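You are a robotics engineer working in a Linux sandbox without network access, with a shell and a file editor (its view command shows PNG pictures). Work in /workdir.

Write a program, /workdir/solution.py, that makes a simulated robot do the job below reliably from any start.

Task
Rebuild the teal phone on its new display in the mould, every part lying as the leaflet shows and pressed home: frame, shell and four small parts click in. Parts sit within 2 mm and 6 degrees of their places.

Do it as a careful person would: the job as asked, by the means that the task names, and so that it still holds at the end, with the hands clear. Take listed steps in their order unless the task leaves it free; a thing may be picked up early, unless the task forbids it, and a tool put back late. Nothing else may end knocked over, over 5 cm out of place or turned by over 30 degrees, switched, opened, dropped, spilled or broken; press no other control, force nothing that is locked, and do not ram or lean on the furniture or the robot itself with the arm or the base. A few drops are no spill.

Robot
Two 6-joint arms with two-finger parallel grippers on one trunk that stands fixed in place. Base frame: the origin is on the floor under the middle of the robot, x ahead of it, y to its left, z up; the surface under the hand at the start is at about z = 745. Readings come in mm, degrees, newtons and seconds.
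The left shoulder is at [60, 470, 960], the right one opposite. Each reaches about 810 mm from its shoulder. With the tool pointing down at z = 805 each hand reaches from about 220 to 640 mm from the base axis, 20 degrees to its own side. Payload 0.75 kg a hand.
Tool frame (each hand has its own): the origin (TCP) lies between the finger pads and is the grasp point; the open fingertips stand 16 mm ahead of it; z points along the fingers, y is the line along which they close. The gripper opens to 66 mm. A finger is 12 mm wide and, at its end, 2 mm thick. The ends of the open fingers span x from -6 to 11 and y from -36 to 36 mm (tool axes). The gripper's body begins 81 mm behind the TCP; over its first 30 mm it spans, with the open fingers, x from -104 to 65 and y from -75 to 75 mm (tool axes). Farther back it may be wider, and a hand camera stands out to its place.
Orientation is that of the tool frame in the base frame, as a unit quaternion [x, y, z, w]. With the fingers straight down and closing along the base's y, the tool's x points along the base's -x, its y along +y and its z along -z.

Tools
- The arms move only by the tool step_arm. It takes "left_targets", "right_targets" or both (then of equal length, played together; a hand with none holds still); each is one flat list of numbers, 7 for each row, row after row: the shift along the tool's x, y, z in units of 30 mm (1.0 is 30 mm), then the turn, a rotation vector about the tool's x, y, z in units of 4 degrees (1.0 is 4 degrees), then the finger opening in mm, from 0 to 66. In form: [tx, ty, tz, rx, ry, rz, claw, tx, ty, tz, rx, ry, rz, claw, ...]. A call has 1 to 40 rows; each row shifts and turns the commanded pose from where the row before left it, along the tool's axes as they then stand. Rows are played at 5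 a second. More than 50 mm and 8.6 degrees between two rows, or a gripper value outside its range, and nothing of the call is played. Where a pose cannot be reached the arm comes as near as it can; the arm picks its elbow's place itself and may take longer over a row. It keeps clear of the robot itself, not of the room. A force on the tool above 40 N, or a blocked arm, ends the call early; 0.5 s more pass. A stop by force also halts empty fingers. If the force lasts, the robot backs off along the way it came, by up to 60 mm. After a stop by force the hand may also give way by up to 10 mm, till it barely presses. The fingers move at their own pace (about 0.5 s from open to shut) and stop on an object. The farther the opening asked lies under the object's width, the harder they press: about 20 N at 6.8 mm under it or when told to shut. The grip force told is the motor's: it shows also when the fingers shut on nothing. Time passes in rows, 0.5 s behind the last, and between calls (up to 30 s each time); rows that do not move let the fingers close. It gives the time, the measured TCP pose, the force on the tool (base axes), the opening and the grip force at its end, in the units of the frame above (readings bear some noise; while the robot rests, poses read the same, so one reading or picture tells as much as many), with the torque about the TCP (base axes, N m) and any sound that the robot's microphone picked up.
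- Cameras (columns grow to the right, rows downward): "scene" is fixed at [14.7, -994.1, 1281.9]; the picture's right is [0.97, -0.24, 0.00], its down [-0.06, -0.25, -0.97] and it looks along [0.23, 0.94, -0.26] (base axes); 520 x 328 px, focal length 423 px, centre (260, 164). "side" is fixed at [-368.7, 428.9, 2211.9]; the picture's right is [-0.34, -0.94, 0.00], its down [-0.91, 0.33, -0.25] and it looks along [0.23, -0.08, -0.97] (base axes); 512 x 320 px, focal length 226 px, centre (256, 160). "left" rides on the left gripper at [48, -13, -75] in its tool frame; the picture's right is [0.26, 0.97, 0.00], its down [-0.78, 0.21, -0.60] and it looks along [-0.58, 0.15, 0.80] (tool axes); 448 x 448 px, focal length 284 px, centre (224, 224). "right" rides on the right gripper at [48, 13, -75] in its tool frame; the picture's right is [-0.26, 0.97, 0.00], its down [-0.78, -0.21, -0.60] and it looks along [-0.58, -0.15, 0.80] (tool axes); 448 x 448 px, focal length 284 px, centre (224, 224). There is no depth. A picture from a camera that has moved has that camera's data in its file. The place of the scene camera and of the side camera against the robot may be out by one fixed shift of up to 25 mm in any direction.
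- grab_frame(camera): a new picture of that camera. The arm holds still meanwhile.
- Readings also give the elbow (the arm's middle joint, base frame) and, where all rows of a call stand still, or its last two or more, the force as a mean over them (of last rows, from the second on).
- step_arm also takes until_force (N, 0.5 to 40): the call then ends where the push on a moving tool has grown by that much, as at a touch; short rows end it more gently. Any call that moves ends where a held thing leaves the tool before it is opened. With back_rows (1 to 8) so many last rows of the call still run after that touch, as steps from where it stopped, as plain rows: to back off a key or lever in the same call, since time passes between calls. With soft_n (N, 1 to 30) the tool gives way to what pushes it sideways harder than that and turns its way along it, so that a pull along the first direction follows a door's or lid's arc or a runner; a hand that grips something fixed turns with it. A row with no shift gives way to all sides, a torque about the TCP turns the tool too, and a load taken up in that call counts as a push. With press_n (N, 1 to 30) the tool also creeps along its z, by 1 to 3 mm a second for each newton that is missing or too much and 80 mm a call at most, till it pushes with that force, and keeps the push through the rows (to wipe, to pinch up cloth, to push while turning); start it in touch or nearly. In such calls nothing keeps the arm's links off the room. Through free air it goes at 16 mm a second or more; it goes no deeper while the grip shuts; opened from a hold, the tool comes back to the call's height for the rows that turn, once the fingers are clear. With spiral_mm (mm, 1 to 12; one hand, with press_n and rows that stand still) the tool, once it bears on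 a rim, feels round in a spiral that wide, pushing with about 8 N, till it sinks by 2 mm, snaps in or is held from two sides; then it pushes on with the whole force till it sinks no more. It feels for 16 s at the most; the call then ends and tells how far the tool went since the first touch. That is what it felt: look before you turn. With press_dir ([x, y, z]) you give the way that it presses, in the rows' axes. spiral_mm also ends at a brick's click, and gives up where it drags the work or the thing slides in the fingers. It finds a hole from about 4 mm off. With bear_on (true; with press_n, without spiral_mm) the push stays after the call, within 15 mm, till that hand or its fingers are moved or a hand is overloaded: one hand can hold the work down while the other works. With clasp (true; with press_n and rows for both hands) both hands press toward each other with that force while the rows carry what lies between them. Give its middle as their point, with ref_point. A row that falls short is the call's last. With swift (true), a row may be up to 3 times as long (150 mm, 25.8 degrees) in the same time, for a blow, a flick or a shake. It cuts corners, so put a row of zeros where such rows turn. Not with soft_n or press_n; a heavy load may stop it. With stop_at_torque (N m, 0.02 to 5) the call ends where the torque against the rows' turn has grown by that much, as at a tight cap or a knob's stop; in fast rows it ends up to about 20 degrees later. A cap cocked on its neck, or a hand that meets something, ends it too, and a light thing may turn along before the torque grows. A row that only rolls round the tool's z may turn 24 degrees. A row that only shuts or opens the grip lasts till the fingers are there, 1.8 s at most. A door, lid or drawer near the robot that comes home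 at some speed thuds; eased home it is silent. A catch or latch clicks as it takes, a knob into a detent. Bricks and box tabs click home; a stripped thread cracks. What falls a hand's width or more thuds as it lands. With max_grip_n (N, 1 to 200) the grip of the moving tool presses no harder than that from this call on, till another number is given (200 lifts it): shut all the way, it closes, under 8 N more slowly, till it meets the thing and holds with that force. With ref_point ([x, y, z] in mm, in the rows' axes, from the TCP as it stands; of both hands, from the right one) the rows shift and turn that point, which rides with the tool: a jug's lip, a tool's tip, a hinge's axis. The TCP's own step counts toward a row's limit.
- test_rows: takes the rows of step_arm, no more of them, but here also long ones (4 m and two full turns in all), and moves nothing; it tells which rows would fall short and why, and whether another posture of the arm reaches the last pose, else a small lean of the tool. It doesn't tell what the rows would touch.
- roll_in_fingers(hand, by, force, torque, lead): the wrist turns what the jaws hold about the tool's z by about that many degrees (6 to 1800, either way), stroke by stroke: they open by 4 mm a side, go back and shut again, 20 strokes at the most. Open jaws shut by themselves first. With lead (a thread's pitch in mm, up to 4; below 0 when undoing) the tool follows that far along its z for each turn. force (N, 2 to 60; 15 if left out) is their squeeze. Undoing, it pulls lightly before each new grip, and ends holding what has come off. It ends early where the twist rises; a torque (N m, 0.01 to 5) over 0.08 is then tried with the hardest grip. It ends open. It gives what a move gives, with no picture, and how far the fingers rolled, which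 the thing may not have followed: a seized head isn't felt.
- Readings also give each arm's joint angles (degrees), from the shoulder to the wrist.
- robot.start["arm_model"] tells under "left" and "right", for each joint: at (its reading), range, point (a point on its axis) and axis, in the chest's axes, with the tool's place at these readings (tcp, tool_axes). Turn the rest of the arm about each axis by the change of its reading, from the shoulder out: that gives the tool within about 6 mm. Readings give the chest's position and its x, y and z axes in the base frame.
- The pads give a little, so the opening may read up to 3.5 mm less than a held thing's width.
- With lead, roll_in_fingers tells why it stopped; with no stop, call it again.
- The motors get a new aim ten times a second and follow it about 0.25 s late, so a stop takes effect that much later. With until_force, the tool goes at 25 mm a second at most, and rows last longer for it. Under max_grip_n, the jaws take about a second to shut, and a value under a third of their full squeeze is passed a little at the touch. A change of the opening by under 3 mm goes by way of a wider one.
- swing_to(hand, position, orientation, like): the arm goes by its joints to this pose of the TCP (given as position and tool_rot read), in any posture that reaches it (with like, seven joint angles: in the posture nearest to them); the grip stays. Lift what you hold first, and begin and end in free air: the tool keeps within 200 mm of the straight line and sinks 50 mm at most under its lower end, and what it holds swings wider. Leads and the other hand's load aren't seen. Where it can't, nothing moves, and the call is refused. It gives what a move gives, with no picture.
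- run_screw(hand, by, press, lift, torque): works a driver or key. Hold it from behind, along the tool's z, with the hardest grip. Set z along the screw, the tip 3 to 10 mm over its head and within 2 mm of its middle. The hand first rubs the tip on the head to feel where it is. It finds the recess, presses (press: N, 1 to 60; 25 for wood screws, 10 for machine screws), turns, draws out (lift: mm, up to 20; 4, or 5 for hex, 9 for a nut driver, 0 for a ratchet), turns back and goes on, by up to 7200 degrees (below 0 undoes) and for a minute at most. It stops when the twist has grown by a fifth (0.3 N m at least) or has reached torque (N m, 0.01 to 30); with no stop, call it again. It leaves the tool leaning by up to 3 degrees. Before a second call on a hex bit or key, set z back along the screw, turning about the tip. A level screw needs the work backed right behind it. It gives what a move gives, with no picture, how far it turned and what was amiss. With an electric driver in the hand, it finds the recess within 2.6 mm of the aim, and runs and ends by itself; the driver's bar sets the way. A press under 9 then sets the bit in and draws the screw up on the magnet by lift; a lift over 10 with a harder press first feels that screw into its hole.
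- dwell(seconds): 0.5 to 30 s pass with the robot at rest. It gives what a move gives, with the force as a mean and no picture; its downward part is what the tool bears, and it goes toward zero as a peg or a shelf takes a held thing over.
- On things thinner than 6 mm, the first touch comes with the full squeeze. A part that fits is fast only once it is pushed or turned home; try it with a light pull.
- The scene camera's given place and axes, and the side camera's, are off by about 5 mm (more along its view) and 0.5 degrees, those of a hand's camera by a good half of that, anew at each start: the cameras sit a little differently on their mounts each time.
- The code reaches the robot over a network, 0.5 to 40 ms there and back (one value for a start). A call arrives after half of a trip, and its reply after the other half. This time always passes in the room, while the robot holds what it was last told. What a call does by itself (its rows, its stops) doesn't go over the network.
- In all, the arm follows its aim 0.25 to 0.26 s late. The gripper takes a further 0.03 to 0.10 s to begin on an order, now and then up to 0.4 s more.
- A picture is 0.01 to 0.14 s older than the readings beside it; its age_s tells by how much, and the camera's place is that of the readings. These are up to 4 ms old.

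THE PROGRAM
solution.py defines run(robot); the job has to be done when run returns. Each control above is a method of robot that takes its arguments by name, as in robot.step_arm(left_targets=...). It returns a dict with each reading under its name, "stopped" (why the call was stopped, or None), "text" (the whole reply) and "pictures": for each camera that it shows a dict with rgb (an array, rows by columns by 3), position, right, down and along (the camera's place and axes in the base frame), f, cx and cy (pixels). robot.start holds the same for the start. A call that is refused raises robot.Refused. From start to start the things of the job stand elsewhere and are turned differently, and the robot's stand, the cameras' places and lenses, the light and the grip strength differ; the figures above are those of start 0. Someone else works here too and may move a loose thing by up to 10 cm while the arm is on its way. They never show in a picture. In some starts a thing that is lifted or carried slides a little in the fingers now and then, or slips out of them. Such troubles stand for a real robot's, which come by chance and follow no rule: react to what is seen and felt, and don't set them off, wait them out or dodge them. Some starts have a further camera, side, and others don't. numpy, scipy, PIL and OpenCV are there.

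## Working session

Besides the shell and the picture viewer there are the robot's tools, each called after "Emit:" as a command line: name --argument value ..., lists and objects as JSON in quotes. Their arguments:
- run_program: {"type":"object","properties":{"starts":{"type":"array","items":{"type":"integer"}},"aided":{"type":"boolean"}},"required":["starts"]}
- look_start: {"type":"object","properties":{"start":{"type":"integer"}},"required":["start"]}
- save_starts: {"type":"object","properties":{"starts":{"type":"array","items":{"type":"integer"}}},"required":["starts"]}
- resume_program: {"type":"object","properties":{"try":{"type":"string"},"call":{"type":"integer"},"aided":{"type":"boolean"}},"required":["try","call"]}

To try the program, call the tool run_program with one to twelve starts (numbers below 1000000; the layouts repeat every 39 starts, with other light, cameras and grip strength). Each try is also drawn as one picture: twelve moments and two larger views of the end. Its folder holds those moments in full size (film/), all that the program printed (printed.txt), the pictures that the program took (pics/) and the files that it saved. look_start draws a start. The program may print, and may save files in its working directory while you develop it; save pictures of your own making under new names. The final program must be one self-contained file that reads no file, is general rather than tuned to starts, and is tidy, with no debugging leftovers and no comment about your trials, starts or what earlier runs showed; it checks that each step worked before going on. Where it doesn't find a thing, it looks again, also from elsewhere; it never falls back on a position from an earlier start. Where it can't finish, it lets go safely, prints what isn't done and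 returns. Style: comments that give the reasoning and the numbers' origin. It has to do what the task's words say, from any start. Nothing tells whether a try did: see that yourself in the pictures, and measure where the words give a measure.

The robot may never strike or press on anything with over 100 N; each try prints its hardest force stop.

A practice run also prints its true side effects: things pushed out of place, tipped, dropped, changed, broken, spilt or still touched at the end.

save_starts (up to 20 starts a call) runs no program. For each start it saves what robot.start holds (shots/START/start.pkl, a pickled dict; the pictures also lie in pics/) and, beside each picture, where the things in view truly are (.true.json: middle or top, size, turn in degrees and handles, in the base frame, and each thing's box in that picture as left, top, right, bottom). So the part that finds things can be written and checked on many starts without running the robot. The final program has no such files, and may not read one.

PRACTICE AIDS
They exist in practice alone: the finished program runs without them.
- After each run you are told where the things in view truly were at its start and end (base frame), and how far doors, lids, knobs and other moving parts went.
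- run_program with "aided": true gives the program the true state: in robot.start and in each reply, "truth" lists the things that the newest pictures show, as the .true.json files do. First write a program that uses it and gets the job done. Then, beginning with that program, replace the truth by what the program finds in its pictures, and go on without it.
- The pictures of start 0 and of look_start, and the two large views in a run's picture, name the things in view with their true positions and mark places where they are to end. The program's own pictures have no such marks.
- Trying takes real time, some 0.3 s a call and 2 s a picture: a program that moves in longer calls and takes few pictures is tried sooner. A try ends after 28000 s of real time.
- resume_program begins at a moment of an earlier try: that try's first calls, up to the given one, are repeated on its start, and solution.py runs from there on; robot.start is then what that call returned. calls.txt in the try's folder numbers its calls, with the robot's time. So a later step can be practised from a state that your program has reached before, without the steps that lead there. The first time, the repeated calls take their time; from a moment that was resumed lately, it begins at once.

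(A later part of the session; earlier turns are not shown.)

```bash
cd /workdir; awk '$1>=355 && $1<=465' runs/032_start7/log.txt | grep -v "^[0-9]* [0-9]*s fix" | sed -E 's/(\.[0-9])[0-9]/\1/g' | cut -c1-190; echo; awk '$1>=825 && $1<=890' runs/032_start44/log.txt | grep -v "^[0-9]* [0-9]*s fix" | sed -E 's/(\.[0-9])[0-9]/\1/g' | cut -c1-190
```

```text
356 349s measure vib 0.7 18 [-0.4 -0.0 0.0 -0.0 -0.7 0.0]
356 349s measure vib 0.8 19 [-0.1 0.0 0.2 -0.0 -5.1 0.0]
359 351s measure vib 0.8 20 [-0.4 0.0 0.0 -0.0 -0.7 0.0]
359 351s measure vib 0.8 19 [0.0 0.0 0.5 -0.0 -5.2 -0.0]
365 356s at lead vib [-0.0 0.1 0.8] 0.0
368 358s down [-0.1 0.1 -0.6] 2.4
369 358s relaxed [0.0 0.0 -0.4] -2.9
370 358s measure vib 0.4 10 [-0.5 0.0 0.1 -0.0 -0.5 0.0]
370 358s measure vib 0.6 15 [-0.5 -0.0 2.2 0.0 9.1 0.0]
370 358s seen [-0.1 -0.1 -0.3] T [311.0, 16.0, 773.0] yaw -74.0 tilt 17 [770.0, 777.0]
371 360s opened 6.7
382 379s phone 0.7 [0.0 0.0 -0.0 0.0 -0.0 -0.1]
382 379s measure vib 0.6 100 [1.7 -0.2 0.8 0.8 -7.4 -0.0]
382 379s INSPECT vib 0.6 [1.7 -0.2 0.8 0.8 -7.4 -0.0] 1.8 4 T [311.0, 17.0, 773.0] yaw -73.0 tilt 19 [770.0, 777.0]
382 379s AGAIN vib [0.2 -0.0]
382 379s grasp vib [0.0 0.0 1.8] -0.0 8.3 20.3 True None
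382 379s goal [312.2 12.7 767.8] -87.8
388 388s measure vib 0.3 15 [-0.6 0.0 0.0 -0.0 -0.0 0.0]
391 390s measure vib 0.3 13 [-0.0 -0.1 0.0 0.0 -0.0 -0.0]
398 395s at part vib [0.5 0.5 0.2 0.3 -0.0 -0.1] -0.3 -3.7
400 397s gripped -0.6 [-1.7 -0.2 0.4]
405 401s carried 1 z 0.1 0.5 xy 1.0
407 402s measure vib 0.4 9 [-0.5 0.0 0.1 -0.0 -0.1 -0.0]
407 402s measure vib 0.5 10 [-0.5 0.0 0.3 0.0 0.0 -0.0]
410 404s measure vib 0.4 9 [-0.5 0.0 0.1 0.0 -0.1 -0.0]
410 404s measure vib 0.5 11 [0.5 -0.0 2.4 0.0 12.5 -0.0]
416 409s at lead vib [-0.1 -0.1 0.9] 0.7
418 410s down [0.0 -0.0 -0.0] 4.6
419 411s relaxed [0.0 -0.1 0.0] -1.5
420 411s measure vib 0.6 12 [0.3 0.0 -0.0 -0.0 0.5 0.0]
420 411s measure vib 0.6 13 [0.6 0.0 0.5 -0.0 2.3 -0.0]
420 411s seen [0.4 -0.1 0.2] T [311.0, 18.0, 773.0] yaw -71.0 tilt 179 [771.0, 775.0]
421 412s opened 5.8
432 431s phone 0.7 [0.0 0.0 -0.0 0.0 -0.0 -0.1]
432 431s measure vib 0.2 33 [0.8 0.3 -0.6 0.2 -1.6 -0.0]
432 431s TROUBLE vib Astray [311.5 12.2 767.4]
437 439s guess vib 0.2 [312.4 11.9 770.7] -173.6 180.0 T [311.0, 18.0, 772.0] yaw -72.0 tilt 180 [770.0, 774.0]
437 439s guess vib -0.1 [260.6 -16.2 758.4] 150.3 180.0 T [311.0, 18.0, 772.0] yaw -72.0 tilt 180 [770.0, 774.0]
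437 439s guess vib -0.2 [322.0 -72.1 771.4] 133.6 162.9 T [311.0, 18.0, 772.0] yaw -72.0 tilt 180 [770.0, 774.0]
441 446s guess vib 1.0 [312.3 11.9 770.7] -10.8 180.0 T [311.0, 18.0, 772.0] yaw -72.0 tilt 180 [770.0, 774.0]
441 446s guess vib 0.7 [253.8 -2.7 758.4] 0.0 180.0 T [311.0, 18.0, 772.0] yaw -72.0 tilt 180 [770.0, 774.0]
441 446s guess vib 0.6 [319.4 34.4 758.4] -46.7 180.0 T [311.0, 18.0, 772.0] yaw -72.0 tilt 180 [770.0, 774.0]
445 462s close vib 1.9 [315.2 38.3 758.4] -99.1 180.0
445 462s measure vib 0.2 6 [-0.3 0.2 0.2 -0.6 -0.3 0.0]
449 474s guess vib 2.2 [258.8 34.3 758.4] 157.7 179.9 T [311.0, 18.0, 772.0] yaw -72.0 tilt 180 [770.0, 774.0]
453 495s close vib 3.3 [259.2 34.5 758.4] 80.7 180.0
453 495s measure vib 0.0 0 [0.0 -0.0 0.0 0.0 0.0 0.0]
453 495s guess vib 2.1 [252.4 -2.3 758.4] -61.4 180.0 T [311.0, 18.0, 772.0] yaw -72.0 tilt 180 [770.0, 774.0]
457 520s close vib 4.3 [252.4 -2.4 758.4] -61.7 180.0
457 520s measure vib 0.0 2 [0.4 0.2 0.2 0.1 0.7 0.0]
457 520s guess vib 2.1 [258.2 24.9 758.4] 66.8 180.0 T [311.0, 18.0, 772.0] yaw -72.0 tilt 180 [770.0, 774.0]
461 546s close vib 5.6 [255.8 28.5 758.4] 87.5 180.0
461 546s measure vib 0.0 0 [-0.0 -0.0 -0.0 0.0 -0.0 -0.0]
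461 546s STRAY vib mould [255.8 28.5 754.7] [0.0 0.0 0.0] 87.5 False T [311.0, 18.0, 772.0] yaw -72.0 tilt 180 [770.0, 774.0]
461 546s grasp vib [0.0 0.0 1.4] -0.0 8.3 16.3 False None
461 546s STUCK Stuck('there is no room on the table')

827 802s at lead ear [0.4 0.3 0.7] 0.4
828 803s down [0.3 0.4 0.4] 2.8
829 804s relaxed [0.2 0.4 0.5] -0.2
830 804s measure ear 0.3 6 [-0.0 -0.0 -0.0 0.0 -0.0 0.0]
830 804s measure ear 0.2 5 [-0.0 0.0 -0.3 0.1 -0.0 0.0]
830 804s seen [0.5 0.1 0.5] T [285.0, 20.0, 775.0] yaw -87.0 tilt 16 [773.0, 778.0]
831 805s opened 6.6
842 824s phone 0.8 [-0.0 0.0 -0.0 0.0 -0.0 -0.0]
842 824s measure ear 0.8 182 [1.3 -0.0 0.9 0.7 -6.9 -0.0]
842 824s INSPECT ear 0.8 [1.3 -0.0 0.9 0.7 -6.9 -0.0] 1.3 4 T [285.0, 20.0, 773.0] yaw -87.0 tilt 14 [770.0, 776.0]
842 824s AGAIN ear [-0.6 0.0]
842 824s grasp ear [0.0 0.0 1.7] -90.0 6.6 18.6 True None
842 824s goal [286.3 22.0 769.6] -86.7
848 833s measure ear 0.8 49 [-0.4 0.1 -0.0 0.0 0.0 0.0]
851 834s measure ear 0.7 43 [-0.0 0.0 -0.0 -0.0 -0.0 0.0]
858 840s at part ear [0.0 -0.3 1.0 0.2 0.0 -0.1] -0.9 -3.8
859 842s MISSED 3.0
863 846s TROUBLE ear Astray [286.3 21.0 770.5]
868 851s guess ear 1.7 [244.0 4.4 760.8] -131.3 180.0 T [286.0, 21.0, 774.0] yaw -109.0 tilt 90 [770.0, 777.0]
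872 865s close ear 2.6 [243.7 4.0 760.8] -124.9 180.0
872 865s measure ear 0.0 0 [0.0 -0.0 0.0 0.0 0.0 0.0]
872 865s guess ear 0.2 [286.2 23.0 772.9] -126.5 90.0 T [286.0, 21.0, 774.0] yaw -109.0 tilt 90 [770.0, 777.0]
872 865s guess ear -0.1 [249.4 -5.7 760.7] -90.0 90.0 T [286.0, 21.0, 774.0] yaw -109.0 tilt 90 [770.0, 777.0]
876 882s guess ear 3.6 [245.3 3.0 760.8] -128.2 179.9 T [286.0, 21.0, 774.0] yaw -109.0 tilt 90 [770.0, 777.0]
880 904s close ear 4.6 [245.1 3.1 760.8] -129.4 180.0
880 904s measure ear 0.0 0 [0.0 0.0 0.0 0.0 0.0 0.0]
880 904s guess ear 3.0 [237.2 12.6 760.8] 179.7 179.7 T [286.0, 21.0, 774.0] yaw -109.0 tilt 90 [770.0, 777.0]
884 932s close ear 5.6 [242.7 7.0 760.8] -159.4 179.9
884 932s measure ear 0.1 5 [-0.6 0.0 0.0 -0.2 -0.9 -0.1]
884 932s STRAY ear mould [242.7 7.0 757.4] [0.0 0.0 0.0] -159.4 False T [286.0, 21.0, 774.0] yaw -109.0 tilt 90 [770.0, 777.0]
884 932s grasp ear [0.0 0.0 1.3] -0.0 13.5 25.5 False None
884 932s STUCK Stuck('there is no room on the table')
```

```bash
cd /workdir; cat src/g_relief.py; cat cl.py
```

```text
# ---------------------------------------------------------------- the lie of the land


class Relief:
    """How high things stand on the table, on a grid of millimetres."""

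    CORNER, SIZE = np.array([100, -640]), np.array([700, 1280])

    def __init__(self, bodies, table):
        self.heights, self.table = np.full(self.SIZE, table, np.float32), table
        lids = [carry(place, lid) for slabs, place in bodies for slab in slabs for lid in slab.lids]
        for lid in sorted(lids, key=lambda lid: lid[:, 2].mean()):
            corners_ = np.rint((lid[:, :2] - self.CORNER)[:, ::-1] * 16).astype(np.int32)
            cv2.fillConvexPoly(self.heights, corners_, float(lid[:, 2].mean()), shift=4)
        self.sure = cv2.erode(self.heights, np.ones((3, 3)))  # without the doubtful millimetre along each edge
        self.widened = cache(lambda margin: cv2.dilate(self.heights, np.ones((2 * margin + 1,) * 2)))

    def cell(self, points):
        return tuple(np.moveaxis(np.clip(np.rint(points[..., :2] - self.CORNER), 0, self.SIZE - 1).astype(int), -1, 0))

    def at(self, points):
        return self.heights[self.cell(points)]

    def under(self, part, place, margin):
        """The heights under a part and so far round it."""
        return self.at(carry(place, lifted(lattice(*np.add(SHAPES[part][0].plan[2:4], 2 * margin), 1.5), 0)))

    def is_on_table(self, place):
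        return place[2, 3] < self.table + 2 and tilt_of(place) < 1

    def room(self, tool, opening, shut):
        """How far a hand, closing from one opening to another, stays over everything."""
        points = carry(tool, fingers_and_body(opening, shut))
        return (points[:, 2] - self.sure[self.cell(points)]).min()

    def is_free(self, tool, opening, margin):
        """Whether a hand stays so far beside everything that stands higher than it."""
        points = carry(tool, fingers_and_body(opening, 0))
        return np.all(on_mat(points, margin - OVERHANG) & (points[:, 2] + 1 > self.widened(margin)[self.cell(points)]))

    def clearings(self, part, place, margin):
        """Places where the ground is level so far round a part, the nearest first."""
        points = place[:2, 3] + lattice(500, 500, 8)
        points = points[on_mat(points, radius(part) + 20)]
        for point in points[np.argsort(norm(points - place[:2, 3], axis=1))]:
            heights = self.under(part, flat(*point, 0, yaw_of(place)), margin)
            if np.ptp(heights) < 1:
                yield flat(*point, heights.max(), yaw_of(place))

    def route(self, part, start, goal, shoulder):
        """Points about 4 mm apart from start to goal, keeping off edges where the part would tip over if it slipped."""
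        coarse = cv2.dilate(self.heights, np.ones((5, 5)))[::4, ::4]
        size, n = np.add(SHAPES[part][0].plan[2:4], 12 if radius(part) < 50 else 0), 2 * int(radius(part) / 4) + 7
        yaw = yaw_of(start) + wrap(yaw_of(goal) - yaw_of(start), 180) / 2
        local = carry(flat(yaw=-yaw), lifted(lattice(4 * n, 4 * n, 4), 0))[:, :2].reshape(n, n, 2)
        inside = np.all(np.abs(local) < size / 2, -1)
        cost = 5 + cv2.morphologyEx(self.heights, cv2.MORPH_GRADIENT, np.ones((15, 15)))[::4, ::4] * min(1, 10 / radius(part))
        for k in range(2):
            one, other = (cv2.dilate(coarse, np.uint8(inside & (side * local[..., k] > size[k] / 5)), borderType=cv2.BORDER_REPLICATE)
                          for side in (-1, 1))
            cost += np.abs(one - other) * (size.min() / size[k]) ** 3  # a long part tipped endwise is still easy to grip
        points = np.indices(cost.shape).reshape(2, -1).T * 4 + self.CORNER
        stretch = max(norm(end[:2, 3] - shoulder[:2]) for end in (start, goal))
        cost = cost.ravel() + np.maximum(norm(points - shoulder[:2], axis=1) - stretch - 5, 0)
        cost += np.maximum(MAT[0, 0] + 55 - points[:, 0], 0)
        cells = np.arange(cost.size).reshape(coarse.shape)[2:-2, 2:-2].ravel()
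        hops = np.array([(0, 1), (1, 0), (1, 1), (1, -1), (1, 2), (2, 1), (1, -2), (2, -1)])
        here, there = np.tile(cells, len(hops)), (cells + (hops @ (coarse.shape[1], 1))[:, None]).ravel()
        graph = coo_matrix(((cost[here] + cost[there]) * norm(points[here] - points[there], axis=1), (here, there)), (cost.size,) * 2)
        first, last = (norm(points - end[:2, 3], axis=1).argmin() for end in (start, goal))
        onward, way = csgraph.dijkstra(graph, False, last, True)[1], [first]
        while way[-1] != last:
            way.append(onward[way[-1]])
        return np.r_[[start[:2, 3]], points[way[1:-1]], [goal[:2, 3]]]


def along(route, count):
    """So many points evenly along a route, from its first to its last."""
    gone = np.r_[0, np.cumsum(norm(np.diff(route, axis=0), axis=1))]
    return np.array([np.interp(np.linspace(0, gone[-1], count), gone, line) for line in route.T]).T


def length_of(route):
    return norm(np.diff(route, axis=0), axis=1).sum()


# ---------------------------------------------------------------- finding a part that may lie any way up


def tones(image):
    """Colours as two hues and a brightness, on log scales, so that light and shade change only the last."""
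    logs = 2 * np.log(image)
    return np.stack([logs[..., 0] - logs[..., 1], logs[..., 2] - logs[..., 1], logs.mean(-1)], -1)


def likelihood(seen, expected, deviations):
    return np.exp(-0.5 * (((seen - expected) / deviations) ** 2).sum(-1)) / np.prod(deviations, -1)


def resemblance(seen, expected):
    """The likelihood of tones where a colour is expected. Cameras differ more on strong hues than on greys."""
    return likelihood(seen, expected, (0.08, 0.08, 0.5) + np.abs(expected) * (0.2, 0.2, 0))


def contours(image):
    """How steeply the tones change at each pixel."""
    return norm([cv2.Sobel(image, -1, k, 1 - k, scale=1 / 8) for k in (0, 1)], axis=(0, 3))


class Stray:
    """Weighs poses of a part by how much better it explains the pictures than what was there without it."""

    def __init__(self, part, relief):
        self.part, self.relief, self.views, body = part, relief, [], SHAPES[part][0]
        spacing = np.sqrt(np.prod(body.plan[2:4]) / np.clip(20 * body.radius, 100, 300))
        plan = lattice(*body.plan[2:4], spacing)
        plan = plan[body.covers(plan)]
        top = np.array([(slab.z1, *slab.top) for slab in SHAPES[part]])
        top = top[np.max([k * slab.covers(plan) for k, slab in enumerate(SHAPES[part])], 0)]
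        # Each row of faces: points, their outward normals times the share of the part that they stand for, colours.
        faces = [(np.c_[plan, top[:, 0]], (0, 0, 1 / len(plan)), top[:, 1:]), (lifted(plan, 0), (0, 0, -1 / len(plan)), body.top)]
        rim, normals = outline(*body.plan, spacing)
        layers = int(np.ceil(body.z1 / spacing / 1.5))
        faces += [(lifted(rim, (k + 0.5) / layers * body.z1), lifted(normals, 0) * body.z1 / layers / spacing / len(plan), body.side)
                  for k in range(layers)]
        # Two numbers below any colour stand for "has an edge", on the outlines, and "has none", amid the back.
        faces += [(lifted(rim, z), (0, 0, way / len(rim)), -2) for z, way in ((0, -1), (body.z1, 1))]
        faces += [(lifted(0.4 * plan[::5], 0), (0, 0, -5 / len(plan)), -1)]
        self.points, self.areas, colours = (np.concatenate([np.broadcast_to(face[k], face[0].shape) for face in faces]) for k in range(3))
        colours, self.kinds = np.unique(colours, axis=0, return_inverse=True)
        self.colours = colours = colours[2:]
        # Only the marks tell a part's face from its plain back, so they count for a third of it however small they are.
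        self.plain = np.all(colours == body.top, 1).argmax()
        marked = np.any(colours != body.top, 1) & np.any(colours != body.side, 1)
        self.stress = marked * max(0.33 / np.any(top[:, 1:] != body.top, 1).mean() - 1, 0)
        self.half, self.random = half_size(part), np.random.default_rng(0)
        self.middle = self.half * (0, 0, 1)

    def add(self, view, bodies, before=None):
        """Take in a picture, with the known things in it and perhaps an earlier picture from the same place."""
        seen, drawn = tones(view.image), tones(view.draw(bodies)[0])
        seen -= np.median((seen - drawn)[view.hidden == 0], 0)  # the light's colour and strength
        anything = likelihood(seen, (0, 0, 4.3), (0.5, 0.5, 1))
        other, new_edges = 0.5 * resemblance(seen, drawn) + 0.5 * anything, np.zeros(view.hidden.shape)
        now = tones(cv2.GaussianBlur(view.image, (0, 0), 0.8))
        if before is not None:
            grid = np.moveaxis(np.indices(view.hidden.shape)[::-1], 0, -1)
            rays = np.dstack([(grid - view.centre) / view.focal, np.ones(view.hidden.shape)]) @ view.camera[:3, :3].T
            ground = view.camera[:3, 3] + rays * (view.camera[2, 3] - self.relief.table - 15) / np.maximum(-rays[..., 2:], 0.05)
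            pixels = before.project(ground).astype(np.float32)
            then = tones(cv2.remap(cv2.GaussianBlur(before.image, (0, 0), 0.8), pixels, None, cv2.INTER_LINEAR,
                                   borderMode=cv2.BORDER_REPLICATE))
            same = likelihood(now, then, 0.04 + 0.25 * cv2.morphologyEx(then, cv2.MORPH_GRADIENT, np.ones((3, 3))))
            shadow = likelihood(now, then - (0, 0, 0.3), (0.08, 0.08, 0.35))
            known = before.is_clear(pixels, 2)
            other = np.where(known, 0.9 * same + 0.07 * shadow + 0.03 * anything, other)
            new_edges = known * np.log((contours(now) + 0.01) / (cv2.dilate(contours(then), np.ones((3, 3))) + 0.01))
        colours = tones(np.sqrt(self.colours + 12.0))
        fitting = np.array([0.85 * resemblance(seen, colour) + 0.15 * anything for colour in colours])
        # Where the ground has the part's own colour, an unchanged pixel speaks neither for nor against it.
        other = np.minimum(other, np.maximum(fitting, resemblance(colours, colours)[:, None, None] / 8))
        odds = np.log(fitting / other).clip(-3, 4)
        promise = odds.max(0) + 2 * np.maximum(new_edges, 0)
        odds += self.stress[:, None, None] * np.log(fitting / fitting[self.plain]).clip(-3, 3)
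        odds = np.r_[[2 * np.maximum(new_edges, -0.3), -2 * np.log(np.maximum(contours(now) / 0.04, 1))], odds, [promise]]
        self.views.append((view, np.pad(odds * (view.hidden == 0), ((0, 0), (1, 1), (1, 1))).astype(np.float16)))

    def weigh(self, places, axes):
        """Let parts with their middles over these places down till they touch. Gives the middles and the scores."""
        offsets, areas = (rows @ axes.transpose(0, 2, 1) for rows in (self.points - self.middle, self.areas))
        level = offsets + lifted(places[:, :2], 0)[:, None]
        ground = self.relief.sure[self.relief.cell(level)]
        middles = np.c_[places[:, :2], (ground - offsets[..., 2]).max(1)]
        # Things come to rest low, and never higher than if they lay flat on the highest ground beneath them.
        tiptoe = middles[:, 2] - ground.max(1) - self.half[np.abs(axes[:, 2]).argmax(1)]
        scores = -(0.5 * (middles[:, 2] - self.relief.at(middles)) + 10 * np.maximum(tiptoe, 0)) / np.sqrt(radius(self.part))
        scores -= 12 * (1 - np.abs(axes[:, 2]).max(1)) * (np.ptp(ground, axis=1) < 1)  # on level ground they lie on a face
        for view, odds in self.views:
            rays = offsets + (middles - view.camera[:3, 3])[:, None]
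            u, v = np.moveaxis(np.clip(view.pixels(rays @ view.camera[:3, :3]) + 1.5, 0, view.size + 1).astype(int), -1, 0)
            shown = np.maximum(-(areas * rays).sum(2), 0) / norm(rays[:, :1], axis=2)
            scores += (shown * odds[self.kinds.ravel(), v, u]).sum(1)
        return middles, scores

    def guesses(self, centres, reach):
        """The best poses within reach of any of these points, each with its score; no two at one spot, the best first."""
        size, random, body = radius(self.part), self.random, SHAPES[self.part][0]
        places = np.concatenate([lattice(2 * reach, 2 * reach, min(size / 3, reach / 8)) + centre[:2] for centre in centres])
        places, promise = np.c_[places, self.relief.at(places) + body.z1], 0
        for view, odds in self.views:
            across = int(min(body.plan[2:4]) * view.focal / (view.camera[2, 3] - self.relief.table)) | 1
            u, v = np.clip(view.project(places) + 1.5, 0, view.size + 1).astype(int).T
            promise += cv2.blur(np.float32(odds[-1]), (across, across))[v, u]
        places = random.choice(places[np.argsort(-promise + 100 * ~on_mat(places))[:150]], 1500)
        # A small part may turn over as it falls, and a stout one may stay on its side.
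        rolls = random.choice([0, 0, 180 * (size < 20), 90 * (size < 20)], len(places))
        axes = Rotation.from_euler('ZXZ', np.c_[random.uniform(0, 360, len(places)), rolls, 90 * random.integers(0, 4, len(places))], degrees=True).as_matrix()
        places, scores = self.weigh(places, axes)
        for stride, count in zip(np.geomspace(1, 0.04, 22), np.geomspace(300, 24, 22).astype(int)):
            best = np.argsort(-scores)[:count]
            tries = np.repeat(best, 8)
            steps = stride * random.normal(size=(len(tries), 6)) * (random.random((len(tries), 6)) < 0.5)
            tried = turn(steps[:, 3:] * (12, 12, 25)) @ axes[tries]
            moved, gained = self.weigh(places[tries] + steps[:, :3] * (1 + size / 4), tried)
            pick = gained.reshape(-1, 8).argmax(1) + 8 * np.arange(count)
            better = gained[pick] > scores[best]
            for old, new in ((places, moved), (axes, tried), (scores, gained)):
                old[best[better]] = new[pick[better]]
        found = []
        for k in np.argsort(-scores):
            guess = pose(places[k], axes[k]) @ pose(-self.middle)
            if len(found) < 3 and all(norm((guess - other)[:2, 3]) > 1.5 * size for _, other in found):
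                found.append((scores[k], guess))
        return found
import re,sys,glob,numpy as np
for f in sorted(sum((glob.glob(f'runs/{r}_*/log.txt') for r in sys.argv[1:]),[])):
    L=open(f).read().split('\n');T=None
    for i,l in enumerate(L):
        w=l.split()
        if len(w)>3 and w[2]=='guess':
            m=re.search(r'T \[(.*?)\] yaw (\S+) tilt (\S+)',l);T=m and (np.array(m[1].split(','),float),m[3]);G=getattr(sys,'G',{});G[w[0],w[3]]=G.get((w[0],w[3]),[])+[float(w[4])];sys.G=G;last=(w[0],w[3])
        if len(w)>3 and w[2]=='close' and T:
            p=np.array(re.search(r'\[(.*?)\]',l)[1].split(),float);m=L[i+1].split();d=np.linalg.norm(p[:2]-T[0][:2])
            print('TRUE ' if d<16 else 'false',f[5:-8].replace('_start',':'),w[0],w[3],'first',max(sys.G[last]),'close',w[4],'tilt',w[-1][:-3],'/',T[1],'share',m[4],m[5],'z',p[2],'ACC' if 'STRAY' in L[i+2] else '')
```

```bash
cd /workdir; python3 cl.py 032 | grep -E "TRUE|ACC" | cut -c1-120; echo; python3 cl.py 032 | grep -v -E "TRUE|ACC" | wc -l; awk '$1>=318 && $1<=395' runs/032_start3/log.txt | grep -v "^[0-9]* [0-9]*s fix" | sed -E 's/(\.[0-9])[0-9]/\1/g' | cut -c1-170
```

```text
TRUE  032:0 379 vib first 2.84 close 6.18 tilt 0 / 0 share 0.88 70 z 768.1 ACC
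TRUE  032:2 322 vib first 2.84 close 5.97 tilt 0 / 14 share 0.66 53 z 768.6 ACC
false 032:2 747 ear first 2.85 close 3.86 tilt 180 / 1 share 0.35 24 z 771.5 ACC
false 032:2 808 ear first 3.56 close 6.36 tilt 180 / 1 share 0.03 1 z 771.6 ACC
false 032:2 868 ear first 2.74 close 6.04 tilt 180 / 1 share 0.11 3 z 758.7 ACC
false 032:2 927 ear first 4.7 close 7.74 tilt 179 / 1 share 0.03 1 z 758.7 ACC
false 032:2 962 ear first 13.08 close 14.02 tilt 179 / 1 share 0.28 11 z 770.5 ACC
false 032:2 1024 ear first 4.49 close 5.47 tilt 179 / 1 share 0.00 0 z 758.2 ACC
false 032:2 1090 ear first 3.21 close 5.73 tilt 180 / 1 share 0.06 2 z 758.0 ACC
false 032:2 1143 ear first 4.01 close 6.10 tilt 179 / 1 share 0.21 7 z 757.9 ACC
false 032:2 1197 ear first 2.01 close 5.99 tilt 180 / 1 share 0.21 7 z 757.7 ACC
false 032:2 1254 ear first 2.74 close 6.84 tilt 179 / 1 share 0.11 3 z 757.6 ACC
false 032:2 1313 ear first 4.71 close 5.75 tilt 180 / 1 share 0.00 0 z 757.5 ACC
false 032:2 1370 ear first 4.45 close 7.51 tilt 179 / 1 share 0.00 0 z 757.1 ACC
false 032:2 1439 ear first 3.69 close 7.53 tilt 179 / 1 share 0.29 10 z 756.9 ACC
TRUE  032:2 1480 ear first 2.43 close 3.62 tilt 177 / 1 share 0.09 6 z 772.3 
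TRUE  032:2 1492 ear first 5.45 close 6.70 tilt 178 / 1 share 0.15 10 z 772.1 
false 032:2 1500 ear first 3.37 close 6.19 tilt 180 / 1 share 0.03 1 z 756.5 ACC
false 032:2 1554 ear first 7.07 close 7.79 tilt 180 / 1 share 0.00 0 z 755.8 ACC
false 032:2 1618 ear first 5.69 close 5.16 tilt 164 / 1 share 0.51 23 z 763.5 ACC
false 032:2 1678 ear first 4.33 close 7.20 tilt 179 / 1 share 0.12 4 z 755.4 ACC
false 032:2 1739 ear first 8.3 close 9.21 tilt 179 / 1 share 0.37 25 z 767.5 ACC
false 032:2 1780 ear first 8.93 close 11.03 tilt 156 / 1 share 0.05 3 z 768.4 ACC
false 032:2 1830 ear first 5.81 close 10.44 tilt 179 / 1 share 0.29 20 z 767.5 ACC
false 032:2 1871 ear first 6.48 close 12.63 tilt 179 / 1 share 0.34 23 z 767.3 ACC
TRUE  032:26 374 vib first 12.89 close 16.43 tilt 0 / 0 share 0.91 73 z 768.5 ACC
TRUE  032:26 477 vib first 3.32 close 6.88 tilt 0 / 0 share 0.88 70 z 767.8 ACC
TRUE  032:26 632 selfie first 5.51 close 11.91 tilt 0 / 0 share 0.69 50 z 767.3 ACC
TRUE  032:26 733 selfie first 5.42 close 11.19 tilt 0 / 0 share 0.65 47 z 767.2 ACC
TRUE  032:26 1083 cam first 8.33 close 12.88 tilt 1 / 0 share 0.94 113 z 768.9 ACC
false 032:3 367 vib first 5.89 close 7.08 tilt 180 / 0 share 0.36 8 z 772.1 ACC
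false 032:3 428 vib first 3.39 close 5.50 tilt 180 / 0 share 0.17 3 z 759.7 ACC
false 032:3 493 vib first 5.89 close 8.03 tilt 180 / 0 share 0.00 0 z 760.4 ACC
false 032:3 534 vib first 1.88 close 5.34 tilt 180 / 0 share 0.00 0 z 760.3 ACC
false 032:3 591 vib first 7.44 close 8.39 tilt 180 / 0 share 0.00 0 z 760.3 ACC
false 032:3 659 vib first 4.39 close 6.76 tilt 180 / 0 share 0.00 0 z 772.6 ACC
false 032:3 712 vib first 4.5 close 5.47 tilt 179 / 0 share 0.39 13 z 760.5 ACC
false 032:3 762 vib first 5.31 close 6.11 tilt 180 / 0 share 0.41 13 z 760.8 ACC
false 032:3 798 vib first 0.91 close 1.64 tilt 180 / 0 share 0.45 15 z 760.8 ACC
false 032:3 831 vib first 1.29 close 2.18 tilt 180 / 0 share 0.37 10 z 760.8 ACC
false 032:3 875 vib first 3.17 close 4.09 tilt 180 / 0 share 0.44 14 z 760.9 ACC
false 032:3 948 vib first 6.66 close 6.67 tilt 174 / 0 share 0.43 12 z 769.8 ACC
false 032:3 992 vib first 2.61 close 5.24 tilt 179 / 0 share 0.22 4 z 761.3 ACC
false 032:3 1032 vib first 0.78 close 5.25 tilt 179 / 0 share 0.15 3 z 761.4 ACC
false 032:3 1088 vib first 6.45 close 7.58 tilt 180 / 0 share 0.15 3 z 773.9 ACC
false 032:3 1156 vib first 4.46 close 8.33 tilt 179 / 0 share 0.29 6 z 761.6 ACC
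false 032:3 1204 vib first 5.03 close 6.74 tilt 180 / 0 share 0.00 0 z 761.7 ACC
false 032:3 1273 vib first 3.76 close 8.43 tilt 180 / 0 share 0.00 0 z 761.7 ACC
false 032:3 1331 vib first 5.21 close 7.84 tilt 179 / 0 share 0.11 2 z 761.9 ACC
false 032:3 1397 vib first 5.63 close 8.35 tilt 179 / 0 share 0.36 8 z 761.9 ACC
false 032:3 1427 vib first 8.3 close 9.41 tilt 180 / 0 share 0.11 2 z 761.8 ACC
false 032:3 1487 vib first 1.71 close 7.43 tilt 179 / 0 share 0.39 7 z 761.9 ACC
false 032:3 1556 vib first 6.45 close 7.71 tilt 180 / 0 share 0.11 2 z 761.9 ACC
false 032:3 1587 vib first 8.88 close 9.80 tilt 179 / 0 share 0.26 6 z 762.1 ACC
TRUE  032:40 226 frame first 22.09 close 28.38 tilt 6 / 7 share 0.86 738 z 751.6 ACC
TRUE  032:44 601 selfie first 4.53 close 8.75 tilt 14 / 13 share 0.58 42 z 770.7 ACC
false 032:44 884 ear first 3.06 close 5.63 tilt 179 / 90 share 0.13 5 z 760.8 ACC
TRUE  032:5 371 vib first 2.71 close 5.76 tilt 0 / 0 share 0.94 75 z 768.7 ACC
TRUE  032:5 1432 jack first 3.94 close 8.40 tilt 0 / 15 share 0.80 55 z 768.8 ACC
TRUE  032:5 1879 jack first 3.02 close 5.52 tilt 88 / 90 share 0.75 42 z 771.4 ACC
TRUE  032:5 1980 jack first 10.03 close 17.22 tilt 0 / 0 share 0.88 65 z 743.3 ACC
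TRUE  032:6 1089 shield first 25.75 close 31.43 tilt 0 / 0 share 0.99 226 z 749.2 ACC
TRUE  032:6 1772 shell first 26.11 close 32.93 tilt 2 / 2 share 0.49 158 z 747.0 ACC
false 032:7 461 vib first 2.1 close 5.63 tilt 180 / 180 share 0.00 0 z 758.4 ACC

158
324 326s TEXT ['stopped (right hand): the held thing left the tool; the commanded pose is now the measured one'] stopped (right hand): the held thing left the tool; the c
324 326s TROUBLE vib Astray [290.4 11.2 779.2]
335 335s guess vib 0.3 [276.5 -79.5 772.1] 4.3 179.2 T [277.0, 229.0, 747.0] yaw -37.0 tilt 0 [745.0, 749.0]
339 352s close vib 1.3 [277.3 -79.1 772.1] 168.9 180.0
339 352s measure vib 0.3 9 [0.1 0.4 -0.8 -2.2 0.0 -0.0]
339 352s guess vib 0.1 [279.4 -24.1 772.1] -107.2 180.0 T [277.0, 229.0, 747.0] yaw -37.0 tilt 0 [745.0, 749.0]
343 373s close vib 2.1 [279.2 -24.2 772.1] 94.7 180.0
343 373s measure vib 0.0 2 [0.5 0.0 -0.1 0.3 0.7 0.0]
343 373s guess vib -0.1 [226.3 -26.2 759.7] 137.1 179.9 T [277.0, 229.0, 747.0] yaw -37.0 tilt 0 [745.0, 749.0]
347 390s guess vib 2.8 [279.0 -24.1 772.1] 179.5 179.9 T [277.0, 229.0, 747.0] yaw -37.0 tilt 0 [745.0, 749.0]
351 414s close vib 3.7 [279.2 -24.1 772.1] 155.1 180.0
351 414s measure vib 0.0 2 [0.5 0.7 0.0 -1.1 0.7 -0.0]
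351 414s guess vib 2.7 [230.0 -7.5 759.7] 93.5 180.0 T [277.0, 229.0, 747.0] yaw -37.0 tilt 0 [745.0, 749.0]
355 443s close vib 5.0 [230.5 -7.8 759.7] 108.0 180.0
355 443s measure vib 0.3 7 [-0.7 1.1 0.1 -1.1 -2.2 0.0]
355 443s guess vib 2.5 [262.1 4.5 772.5] -175.6 89.9 T [277.0, 229.0, 747.0] yaw -37.0 tilt 0 [745.0, 749.0]
359 471s close vib 4.5 [267.4 -1.7 772.1] 107.8 179.7
359 471s measure vib 0.2 10 [0.2 -0.1 -0.3 -0.3 0.7 0.0]
363 498s guess vib 5.8 [259.8 -39.3 772.1] 60.9 179.9 T [277.0, 229.0, 747.0] yaw -37.0 tilt 0 [745.0, 749.0]
367 529s close vib 7.0 [259.8 -39.5 772.1] -27.9 180.0
367 529s measure vib 0.3 8 [-1.4 -1.0 -0.2 2.9 -5.4 0.0]
367 529s STRAY vib mould [259.8 -39.5 768.4] [0.0 0.0 0.0] -27.9 False T [277.0, 229.0, 747.0] yaw -37.0 tilt 0 [745.0, 749.0]
367 529s grasp vib [0.0 0.0 1.4] -0.0 8.3 20.3 False None
367 529s goal [271.9 -253.2 743.4] 0.0
379 571s measure vib 0.0 0 [0.0 0.0 0.0 0.0 0.0 0.0]
382 573s measure vib 0.0 0 [0.0 0.0 0.0 0.0 0.0 0.0]
389 579s at part vib [0.1 -0.4 -0.4 0.2 0.2 -0.2] 0.4 -1.0
390 580s MISSED 0.0
393 583s TROUBLE vib Astray [259.8 -39.7 768.4]
```

```bash
cd /workdir; python3 cl.py 029 030 031 | grep -E "TRUE|ACC" | cut -c1-120; ls runs | tr '\n' ' '; df -h . | tail -1
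```

```text
TRUE  030:0 127 display first 16.6 close 20.59 tilt 1 / 0 share 0.85 552 z 745.0 ACC
TRUE  030:0 257 frame first 14.42 close 18.90 tilt 0 / 0 share 0.84 708 z 744.1 ACC
TRUE  030:0 293 frame first 6.13 close 10.73 tilt 0 / 0 share 0.85 725 z 744.6 ACC
TRUE  030:0 427 vib first 14.18 close 18.10 tilt 10 / 0 share 1.00 80 z 743.9 ACC
TRUE  030:0 472 vib first 2.12 close 2.93 tilt 112 / 90 share 1.80 [288.0 z 773.0 
TRUE  030:0 476 vib first 1.8 close 3.70 tilt 112 / 90 share mould [290.8 z 773.1 
TRUE  030:0 550 selfie first 3.43 close 6.65 tilt 155 / 2 share mould [261.7 z 772.7 
TRUE  030:0 599 ear first 12.39 close 15.06 tilt 12 / 0 share 0.98 114 z 748.5 ACC
TRUE  030:0 1052 speaker first 5.39 close 8.20 tilt 7 / 8 share 0.73 135 z 769.4 ACC
TRUE  030:0 1308 shell first 8.17 close 13.16 tilt 178 / 6 share panels [571.7 z 765.3 
TRUE  030:12 199 frame first 5.08 close 7.32 tilt 1 / 0 share 0.87 740 z 758.9 ACC
TRUE  030:12 471 ear first 12.87 close 16.77 tilt 17 / 0 share 1.00 116 z 745.2 ACC
TRUE  030:12 1298 glass first 13.93 close 17.61 tilt 8 / 0 share 1.00 120 z 744.2 ACC
TRUE  030:26 930 batt first 16.36 close 21.45 tilt 19 / 19 share 0.72 160 z 751.9 ACC
TRUE  030:3 205 frame first 19.83 close 24.33 tilt 0 / 0 share 0.92 780 z 743.3 ACC
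TRUE  030:3 248 frame first 13.48 close 18.07 tilt 0 / 0 share 0.83 716 z 743.3 ACC
TRUE  030:3 360 vib first 14.27 close 17.71 tilt 160 / 180 share mould [341.8 z 748.0 
TRUE  030:3 733 cam first 16.62 close 20.31 tilt 4 / 0 share 1.00 120 z 743.3 ACC
TRUE  030:3 771 cam first 11.45 close 15.23 tilt 10 / 0 share 0.84 101 z 756.8 ACC
TRUE  030:3 955 speaker first 8.91 close 13.28 tilt 169 / 180 share mould [302.9 z 761.5 
TRUE  030:3 1091 batt first 16.47 close 21.75 tilt 0 / 0 share 0.80 176 z 743.3 ACC
TRUE  030:3 1208 shell first 16.28 close 20.96 tilt 0 / 0 share 0.68 233 z 744.1 ACC
TRUE  030:3 1252 shell first 9.69 close 14.41 tilt 156 / 20 share mould [275.3 z 776.4 
TRUE  030:5 203 frame first 7.04 close 9.83 tilt 15 / 16 share 0.79 669 z 762.1 ACC
TRUE  030:5 237 frame first 2.45 close 4.92 tilt 0 / 0 share 0.76 645 z 771.1 ACC
TRUE  030:5 376 vib first 4.05 close 6.67 tilt 3 / 0 share 0.78 62 z 769.0 ACC
TRUE  030:5 412 vib first 3.54 close 6.04 tilt 2 / 0 share 0.75 60 z 768.6 ACC
TRUE  030:5 515 selfie first 7.37 close 9.82 tilt 160 / 0 share modules [366.9 z 754.0 
TRUE  030:5 712 shield first 11.57 close 15.12 tilt 1 / 0 share 0.96 219 z 749.8 ACC
TRUE  030:5 747 shield first 8.52 close 12.29 tilt 0 / 0 share 0.96 220 z 749.6 ACC
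TRUE  030:5 1011 charge first 4.5 close 3.50 tilt 21 / 23 share 0.67 192 z 773.4 ACC
TRUE  030:5 1113 speaker first 3.85 close 6.76 tilt 4 / 0 share 0.98 180 z 757.6 ACC
TRUE  030:5 1148 speaker first 3.61 close 6.47 tilt 2 / 1 share 0.76 139 z 771.2 ACC
TRUE  030:5 1243 jack first 20.43 close 24.40 tilt 15 / 0 share 0.94 72 z 750.4 ACC
TRUE  030:5 1370 batt first 3.36 close 6.87 tilt 0 / 0 share 0.81 180 z 774.5 ACC
TRUE  030:5 1403 batt first 3.09 close 6.86 tilt 6 / 7 share 0.68 147 z 773.7 ACC
TRUE  030:5 1651 glass first 12.08 close 17.13 tilt 179 / 180 share mould [374.2 z 747.4 
TRUE  030:6 123 display first 6.23 close 4.70 tilt 10 / 11 share 0.01 5 z 756.0 ACC
TRUE  030:6 160 display first 2.03 close 7.46 tilt 0 / 0 share 0.79 472 z 743.6 ACC
TRUE  030:6 221 display first 5.1 close 8.21 tilt 0 / 0 share 0.79 470 z 770.9 ACC
TRUE  030:6 331 frame first 16.02 close 20.58 tilt 0 / 0 share 0.87 752 z 743.8 ACC
TRUE  030:6 518 selfie first 2.7 close 6.34 tilt 175 / 180 share mould [315.3 z 774.8 
TRUE  030:6 638 main first 10.73 close 12.23 tilt 0 / 0 share 0.92 659 z 743.8 ACC
TRUE  030:6 677 main first 5.52 close 7.25 tilt 18 / 19 share 0.80 572 z 751.8 ACC
TRUE  030:6 724 main first 2.89 close 4.32 tilt 0 / 0 share 0.92 665 z 743.9 ACC
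TRUE  030:6 826 shield first 6.29 close 10.14 tilt 0 / 0 share 0.92 210 z 757.6 ACC
TRUE  030:6 891 shield first 8.82 close 13.97 tilt 0 / 5 share 0.97 221 z 770.8 ACC
TRUE  030:6 1014 cam first 9.13 close 12.23 tilt 11 / 0 share 0.81 97 z 757.1 ACC
TRUE  030:6 1112 charge first 8.69 close 7.84 tilt 0 / 0 share 0.87 254 z 749.0 ACC
TRUE  030:6 1231 speaker first 20.4 close 23.92 tilt 4 / 0 share 1.00 184 z 744.2 ACC
TRUE  030:6 1336 jack first 19.5 close 25.18 tilt 17 / 0 share 0.92 68 z 744.1 ACC
TRUE  030:6 1372 jack first 10.26 close 15.98 tilt 19 / 0 share 0.93 70 z 744.4 ACC
TRUE  030:6 1408 jack first 10.35 close 15.74 tilt 22 / 0 share 0.92 69 z 744.4 ACC
TRUE  030:6 1443 jack first 10.46 close 16.37 tilt 20 / 0 share 0.92 69 z 744.5 ACC
TRUE  030:6 1479 jack first 10.27 close 15.92 tilt 20 / 0 share 0.91 68 z 744.5 ACC
TRUE  030:6 1514 jack first 10.55 close 16.45 tilt 21 / 0 share 0.91 68 z 744.4 ACC
TRUE  030:6 1550 jack first 10.53 close 16.14 tilt 17 / 0 share 0.91 68 z 744.5 ACC
TRUE  030:6 1577 jack first 6.96 close 12.95 tilt 20 / 0 share 0.93 70 z 744.8 ACC
TRUE  030:6 1605 jack first 6.95 close 12.89 tilt 22 / 0 share 0.89 67 z 745.0 ACC
TRUE  030:6 1633 jack first 6.94 close 12.83 tilt 19 / 0 share 0.92 70 z 744.7 ACC
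TRUE  030:6 1661 jack first 6.99 close 12.78 tilt 17 / 0 share 0.88 67 z 744.9 ACC
TRUE  030:6 1689 jack first 6.97 close 12.89 tilt 19 / 0 share 0.88 66 z 745.0 ACC
TRUE  030:6 1739 batt first 10.13 close 13.17 tilt 4 / 0 share 0.82 183 z 757.5 ACC
TRUE  030:6 2016 glass first 12.91 close 15.56 tilt 2 / 0 share 0.98 118 z 749.3 ACC
TRUE  030:7 129 display first 15.87 close 19.89 tilt 0 / 0 share 0.55 336 z 744.4 ACC
TRUE  031:1 202 frame first 13.74 close 18.02 tilt 10 / 10 share 0.90 801 z 755.9 ACC
TRUE  031:1 322 vib first 17.22 close 21.52 tilt 133 / 180 share 0.28 11 z 749.6 ACC
TRUE  031:1 367 vib first 7.65 close 13.53 tilt 180 / 180 share 1.00 48 z 747.1 ACC
TRUE  031:1 435 vib first 19.29 close 25.13 tilt 179 / 180 share 1.00 48 z 747.1 ACC
TRUE  031:1 479 vib first 3.37 close 3.79 tilt 90 / 90 share 0.60 24 z 747.3 ACC
TRUE  031:1 518 vib first 6.23 close 10.50 tilt 0 / 0 share 1.00 80 z 743.3 ACC
TRUE  031:1 546 vib first 18.23 close 22.84 tilt 1 / 0 share 1.00 80 z 743.5 ACC
TRUE  031:1 674 speaker first 16.6 close 22.62 tilt 180 / 0 share 0.68 73 z 747.5 ACC
false 031:1 746 speaker first 10.32 close 13.09 tilt 0 / 90 share 0.00 0 z 743.5 ACC
TRUE  031:10 414 glass first 16.48 close 19.73 tilt 179 / 0 share 0.45 29 z 747.3 ACC
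false 031:10 464 glass first 5.89 close 7.66 tilt 180 / 90 share 0.00 0 z 746.4 ACC
TRUE  031:12 763 speaker first 5.16 close 9.88 tilt 12 / 14 share 0.81 132 z 770.9 ACC
TRUE  031:29 137 display first 23.07 close 28.51 tilt 0 / 0 share 0.87 528 z 745.2 ACC
TRUE  031:29 1164 shell first 12.76 close 19.47 tilt 3 / 6 share 0.62 234 z 760.2 ACC
TRUE  031:31 951 batt first 32.21 close 38.41 tilt 0 / 0 share 0.84 191 z 748.4 ACC
TRUE  031:31 1171 glass first 21.72 close 21.71 tilt 0 / 0 share 0.60 72 z 748.2 ACC
TRUE  031:4 123 display first 6.23 close 2.56 tilt 0 / 0 share 0.81 473 z 757.7 
TRUE  031:4 135 display first 4.29 close 4.95 tilt 0 / 0 share 0.81 468 z 757.7 ACC
TRUE  031:4 356 selfie first 14.22 close 16.84 tilt 179 / 0 share 0.96 54 z 747.5 ACC
TRUE  031:4 479 jack first 18.82 close 25.36 tilt 179 / 0 share 0.91 58 z 747.1 ACC
false 031:4 520 jack first 5.93 close 5.42 tilt 90 / 90 share 0.03 1 z 749.9 ACC
TRUE  031:4 569 jack first 1.93 close 6.43 tilt 94 / 90 share 0.97 31 z 750.5 ACC
TRUE  031:4 608 jack first 12.29 close 19.37 tilt 179 / 180 share 0.98 63 z 747.7 ACC
TRUE  031:4 651 jack first 6.04 close 8.71 tilt 81 / 90 share 0.62 20 z 750.4 ACC
TRUE  031:4 720 jack first 3.89 close 6.22 tilt 77 / 90 share 0.41 13 z 750.4 ACC
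TRUE  031:4 765 jack first 5.83 close 9.13 tilt 89 / 90 share 0.62 20 z 750.6 ACC
TRUE  031:42 321 vib first 1.71 close 3.33 tilt 68 / 90 share 0.55 22 z 754.4 ACC
TRUE  031:42 370 vib first 6.09 close 4.94 tilt 87 / 90 share 0.62 25 z 747.9 ACC
TRUE  031:42 409 vib first 4.81 close 8.30 tilt 0 / 0 share 1.00 80 z 742.4 ACC
TRUE  031:42 464 vib first 16.7 close 19.34 tilt 0 / 0 share 1.00 80 z 742.1 ACC
TRUE  031:42 1527 batt first 5.13 close 10.48 tilt 0 / 2 share 0.77 164 z 767.3 ACC
TRUE  031:42 1624 shell first 13.35 close 20.90 tilt 5 / 7 share 0.88 266 z 758.8 ACC
TRUE  031:46 282 vib first 18.89 close 23.00 tilt 179 / 0 share 0.77 37 z 749.4 ACC
TRUE  031:46 323 vib first 2.22 close 2.20 tilt 90 / 90 share 0.62 25 z 749.8 
false 031:46 335 vib first 3.27 close 4.90 tilt 67 / 90 share 0.00 0 z 749.3 ACC
TRUE  031:46 791 speaker first 15.32 close 21.14 tilt 180 / 0 share 0.70 76 z 747.2 ACC
false 031:46 839 speaker first 6.6 close 9.04 tilt 0 / 90 share 0.00 0 z 743.0 ACC
TRUE  031:8 288 ear first 18.83 close 22.93 tilt 179 / 0 share 0.96 65 z 747.1 ACC
false 031:8 347 ear first 3.66 close 4.64 tilt 0 / 90 share 0.03 3 z 755.2 ACC
false 031:8 383 ear first 3.27 close 4.18 tilt 0 / 90 share 0.03 3 z 754.9 ACC
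false 031:8 413 ear first 18.82 close 23.82 tilt 1 / 90 share 0.08 9 z 742.6 ACC
TRUE  031:8 656 charge first 10.99 close 9.87 tilt 163 / 152 share 0.05 6 z 758.1 ACC
false 031:8 697 charge first 6.29 close 4.88 tilt 0 / 166 share 0.07 21 z 761.1 ACC
TRUE  031:8 738 charge first 4.09 close 8.61 tilt 179 / 166 share 0.87 104 z 751.9 ACC
TRUE  031:8 793 charge first 15.86 close 20.77 tilt 173 / 163 share 0.50 60 z 746.4 ACC
TRUE  031:8 830 charge first 8.8 close 13.58 tilt 0 / 0 share 0.64 192 z 743.2 ACC
TRUE  031:8 857 charge first 9.71 close 13.68 tilt 0 / 0 share 0.75 215 z 742.9 ACC
TRUE  031:9 363 shield first 17.36 close 23.68 tilt 180 / 0 share 0.93 112 z 746.0 ACC
TRUE  031:9 403 shield first 11.4 close 18.60 tilt 179 / 180 share 0.82 99 z 746.7 ACC
002_start1 004_start12 005_start12 006_start12 006_start2 007_start31 008_start31 009_start29 009_start37 010_start12 011_start12 011_start31 012_start12 012_start31 013_start0 013_start12 013_start2 013_start29 013_start31 013_start37 014_start12 014_start2 014_start31 015_start2 015_start26 016_start2 016_start26 017_start2 017_start29 018_start2 019_start2 020_start2 021_start2 022_start0 022_start12 022_start2 023_start0 023_start2 024_start2 025_start0 025_start2 026_start0 026_start12 026_start2 027_start0 027_start12 027_start2 027_start26 027_start29 027_start31 028_start0 028_start12 028_start2 028_start26 028_start29 028_start31 028_start40 028_start42 028_start43 028_start44 029_start12 029_start26 029_start29 029_start31 029_start42 030_start0 030_start12 030_start2 030_start26 030_start29 030_start3 030_start31 030_start5 030_start6 030_start7 031_start1 031_start10 031_start12 031_start26 031_start29 031_start31 031_start4 031_start42 031_start45 031_start46 031_start8 031_start9 032_start0 032_start2 032_start26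 032_start3 032_start40 032_start43 032_start44 032_start5 032_start6 032_start7 /dev/vda        252G  9.0G   73G  11% /
```

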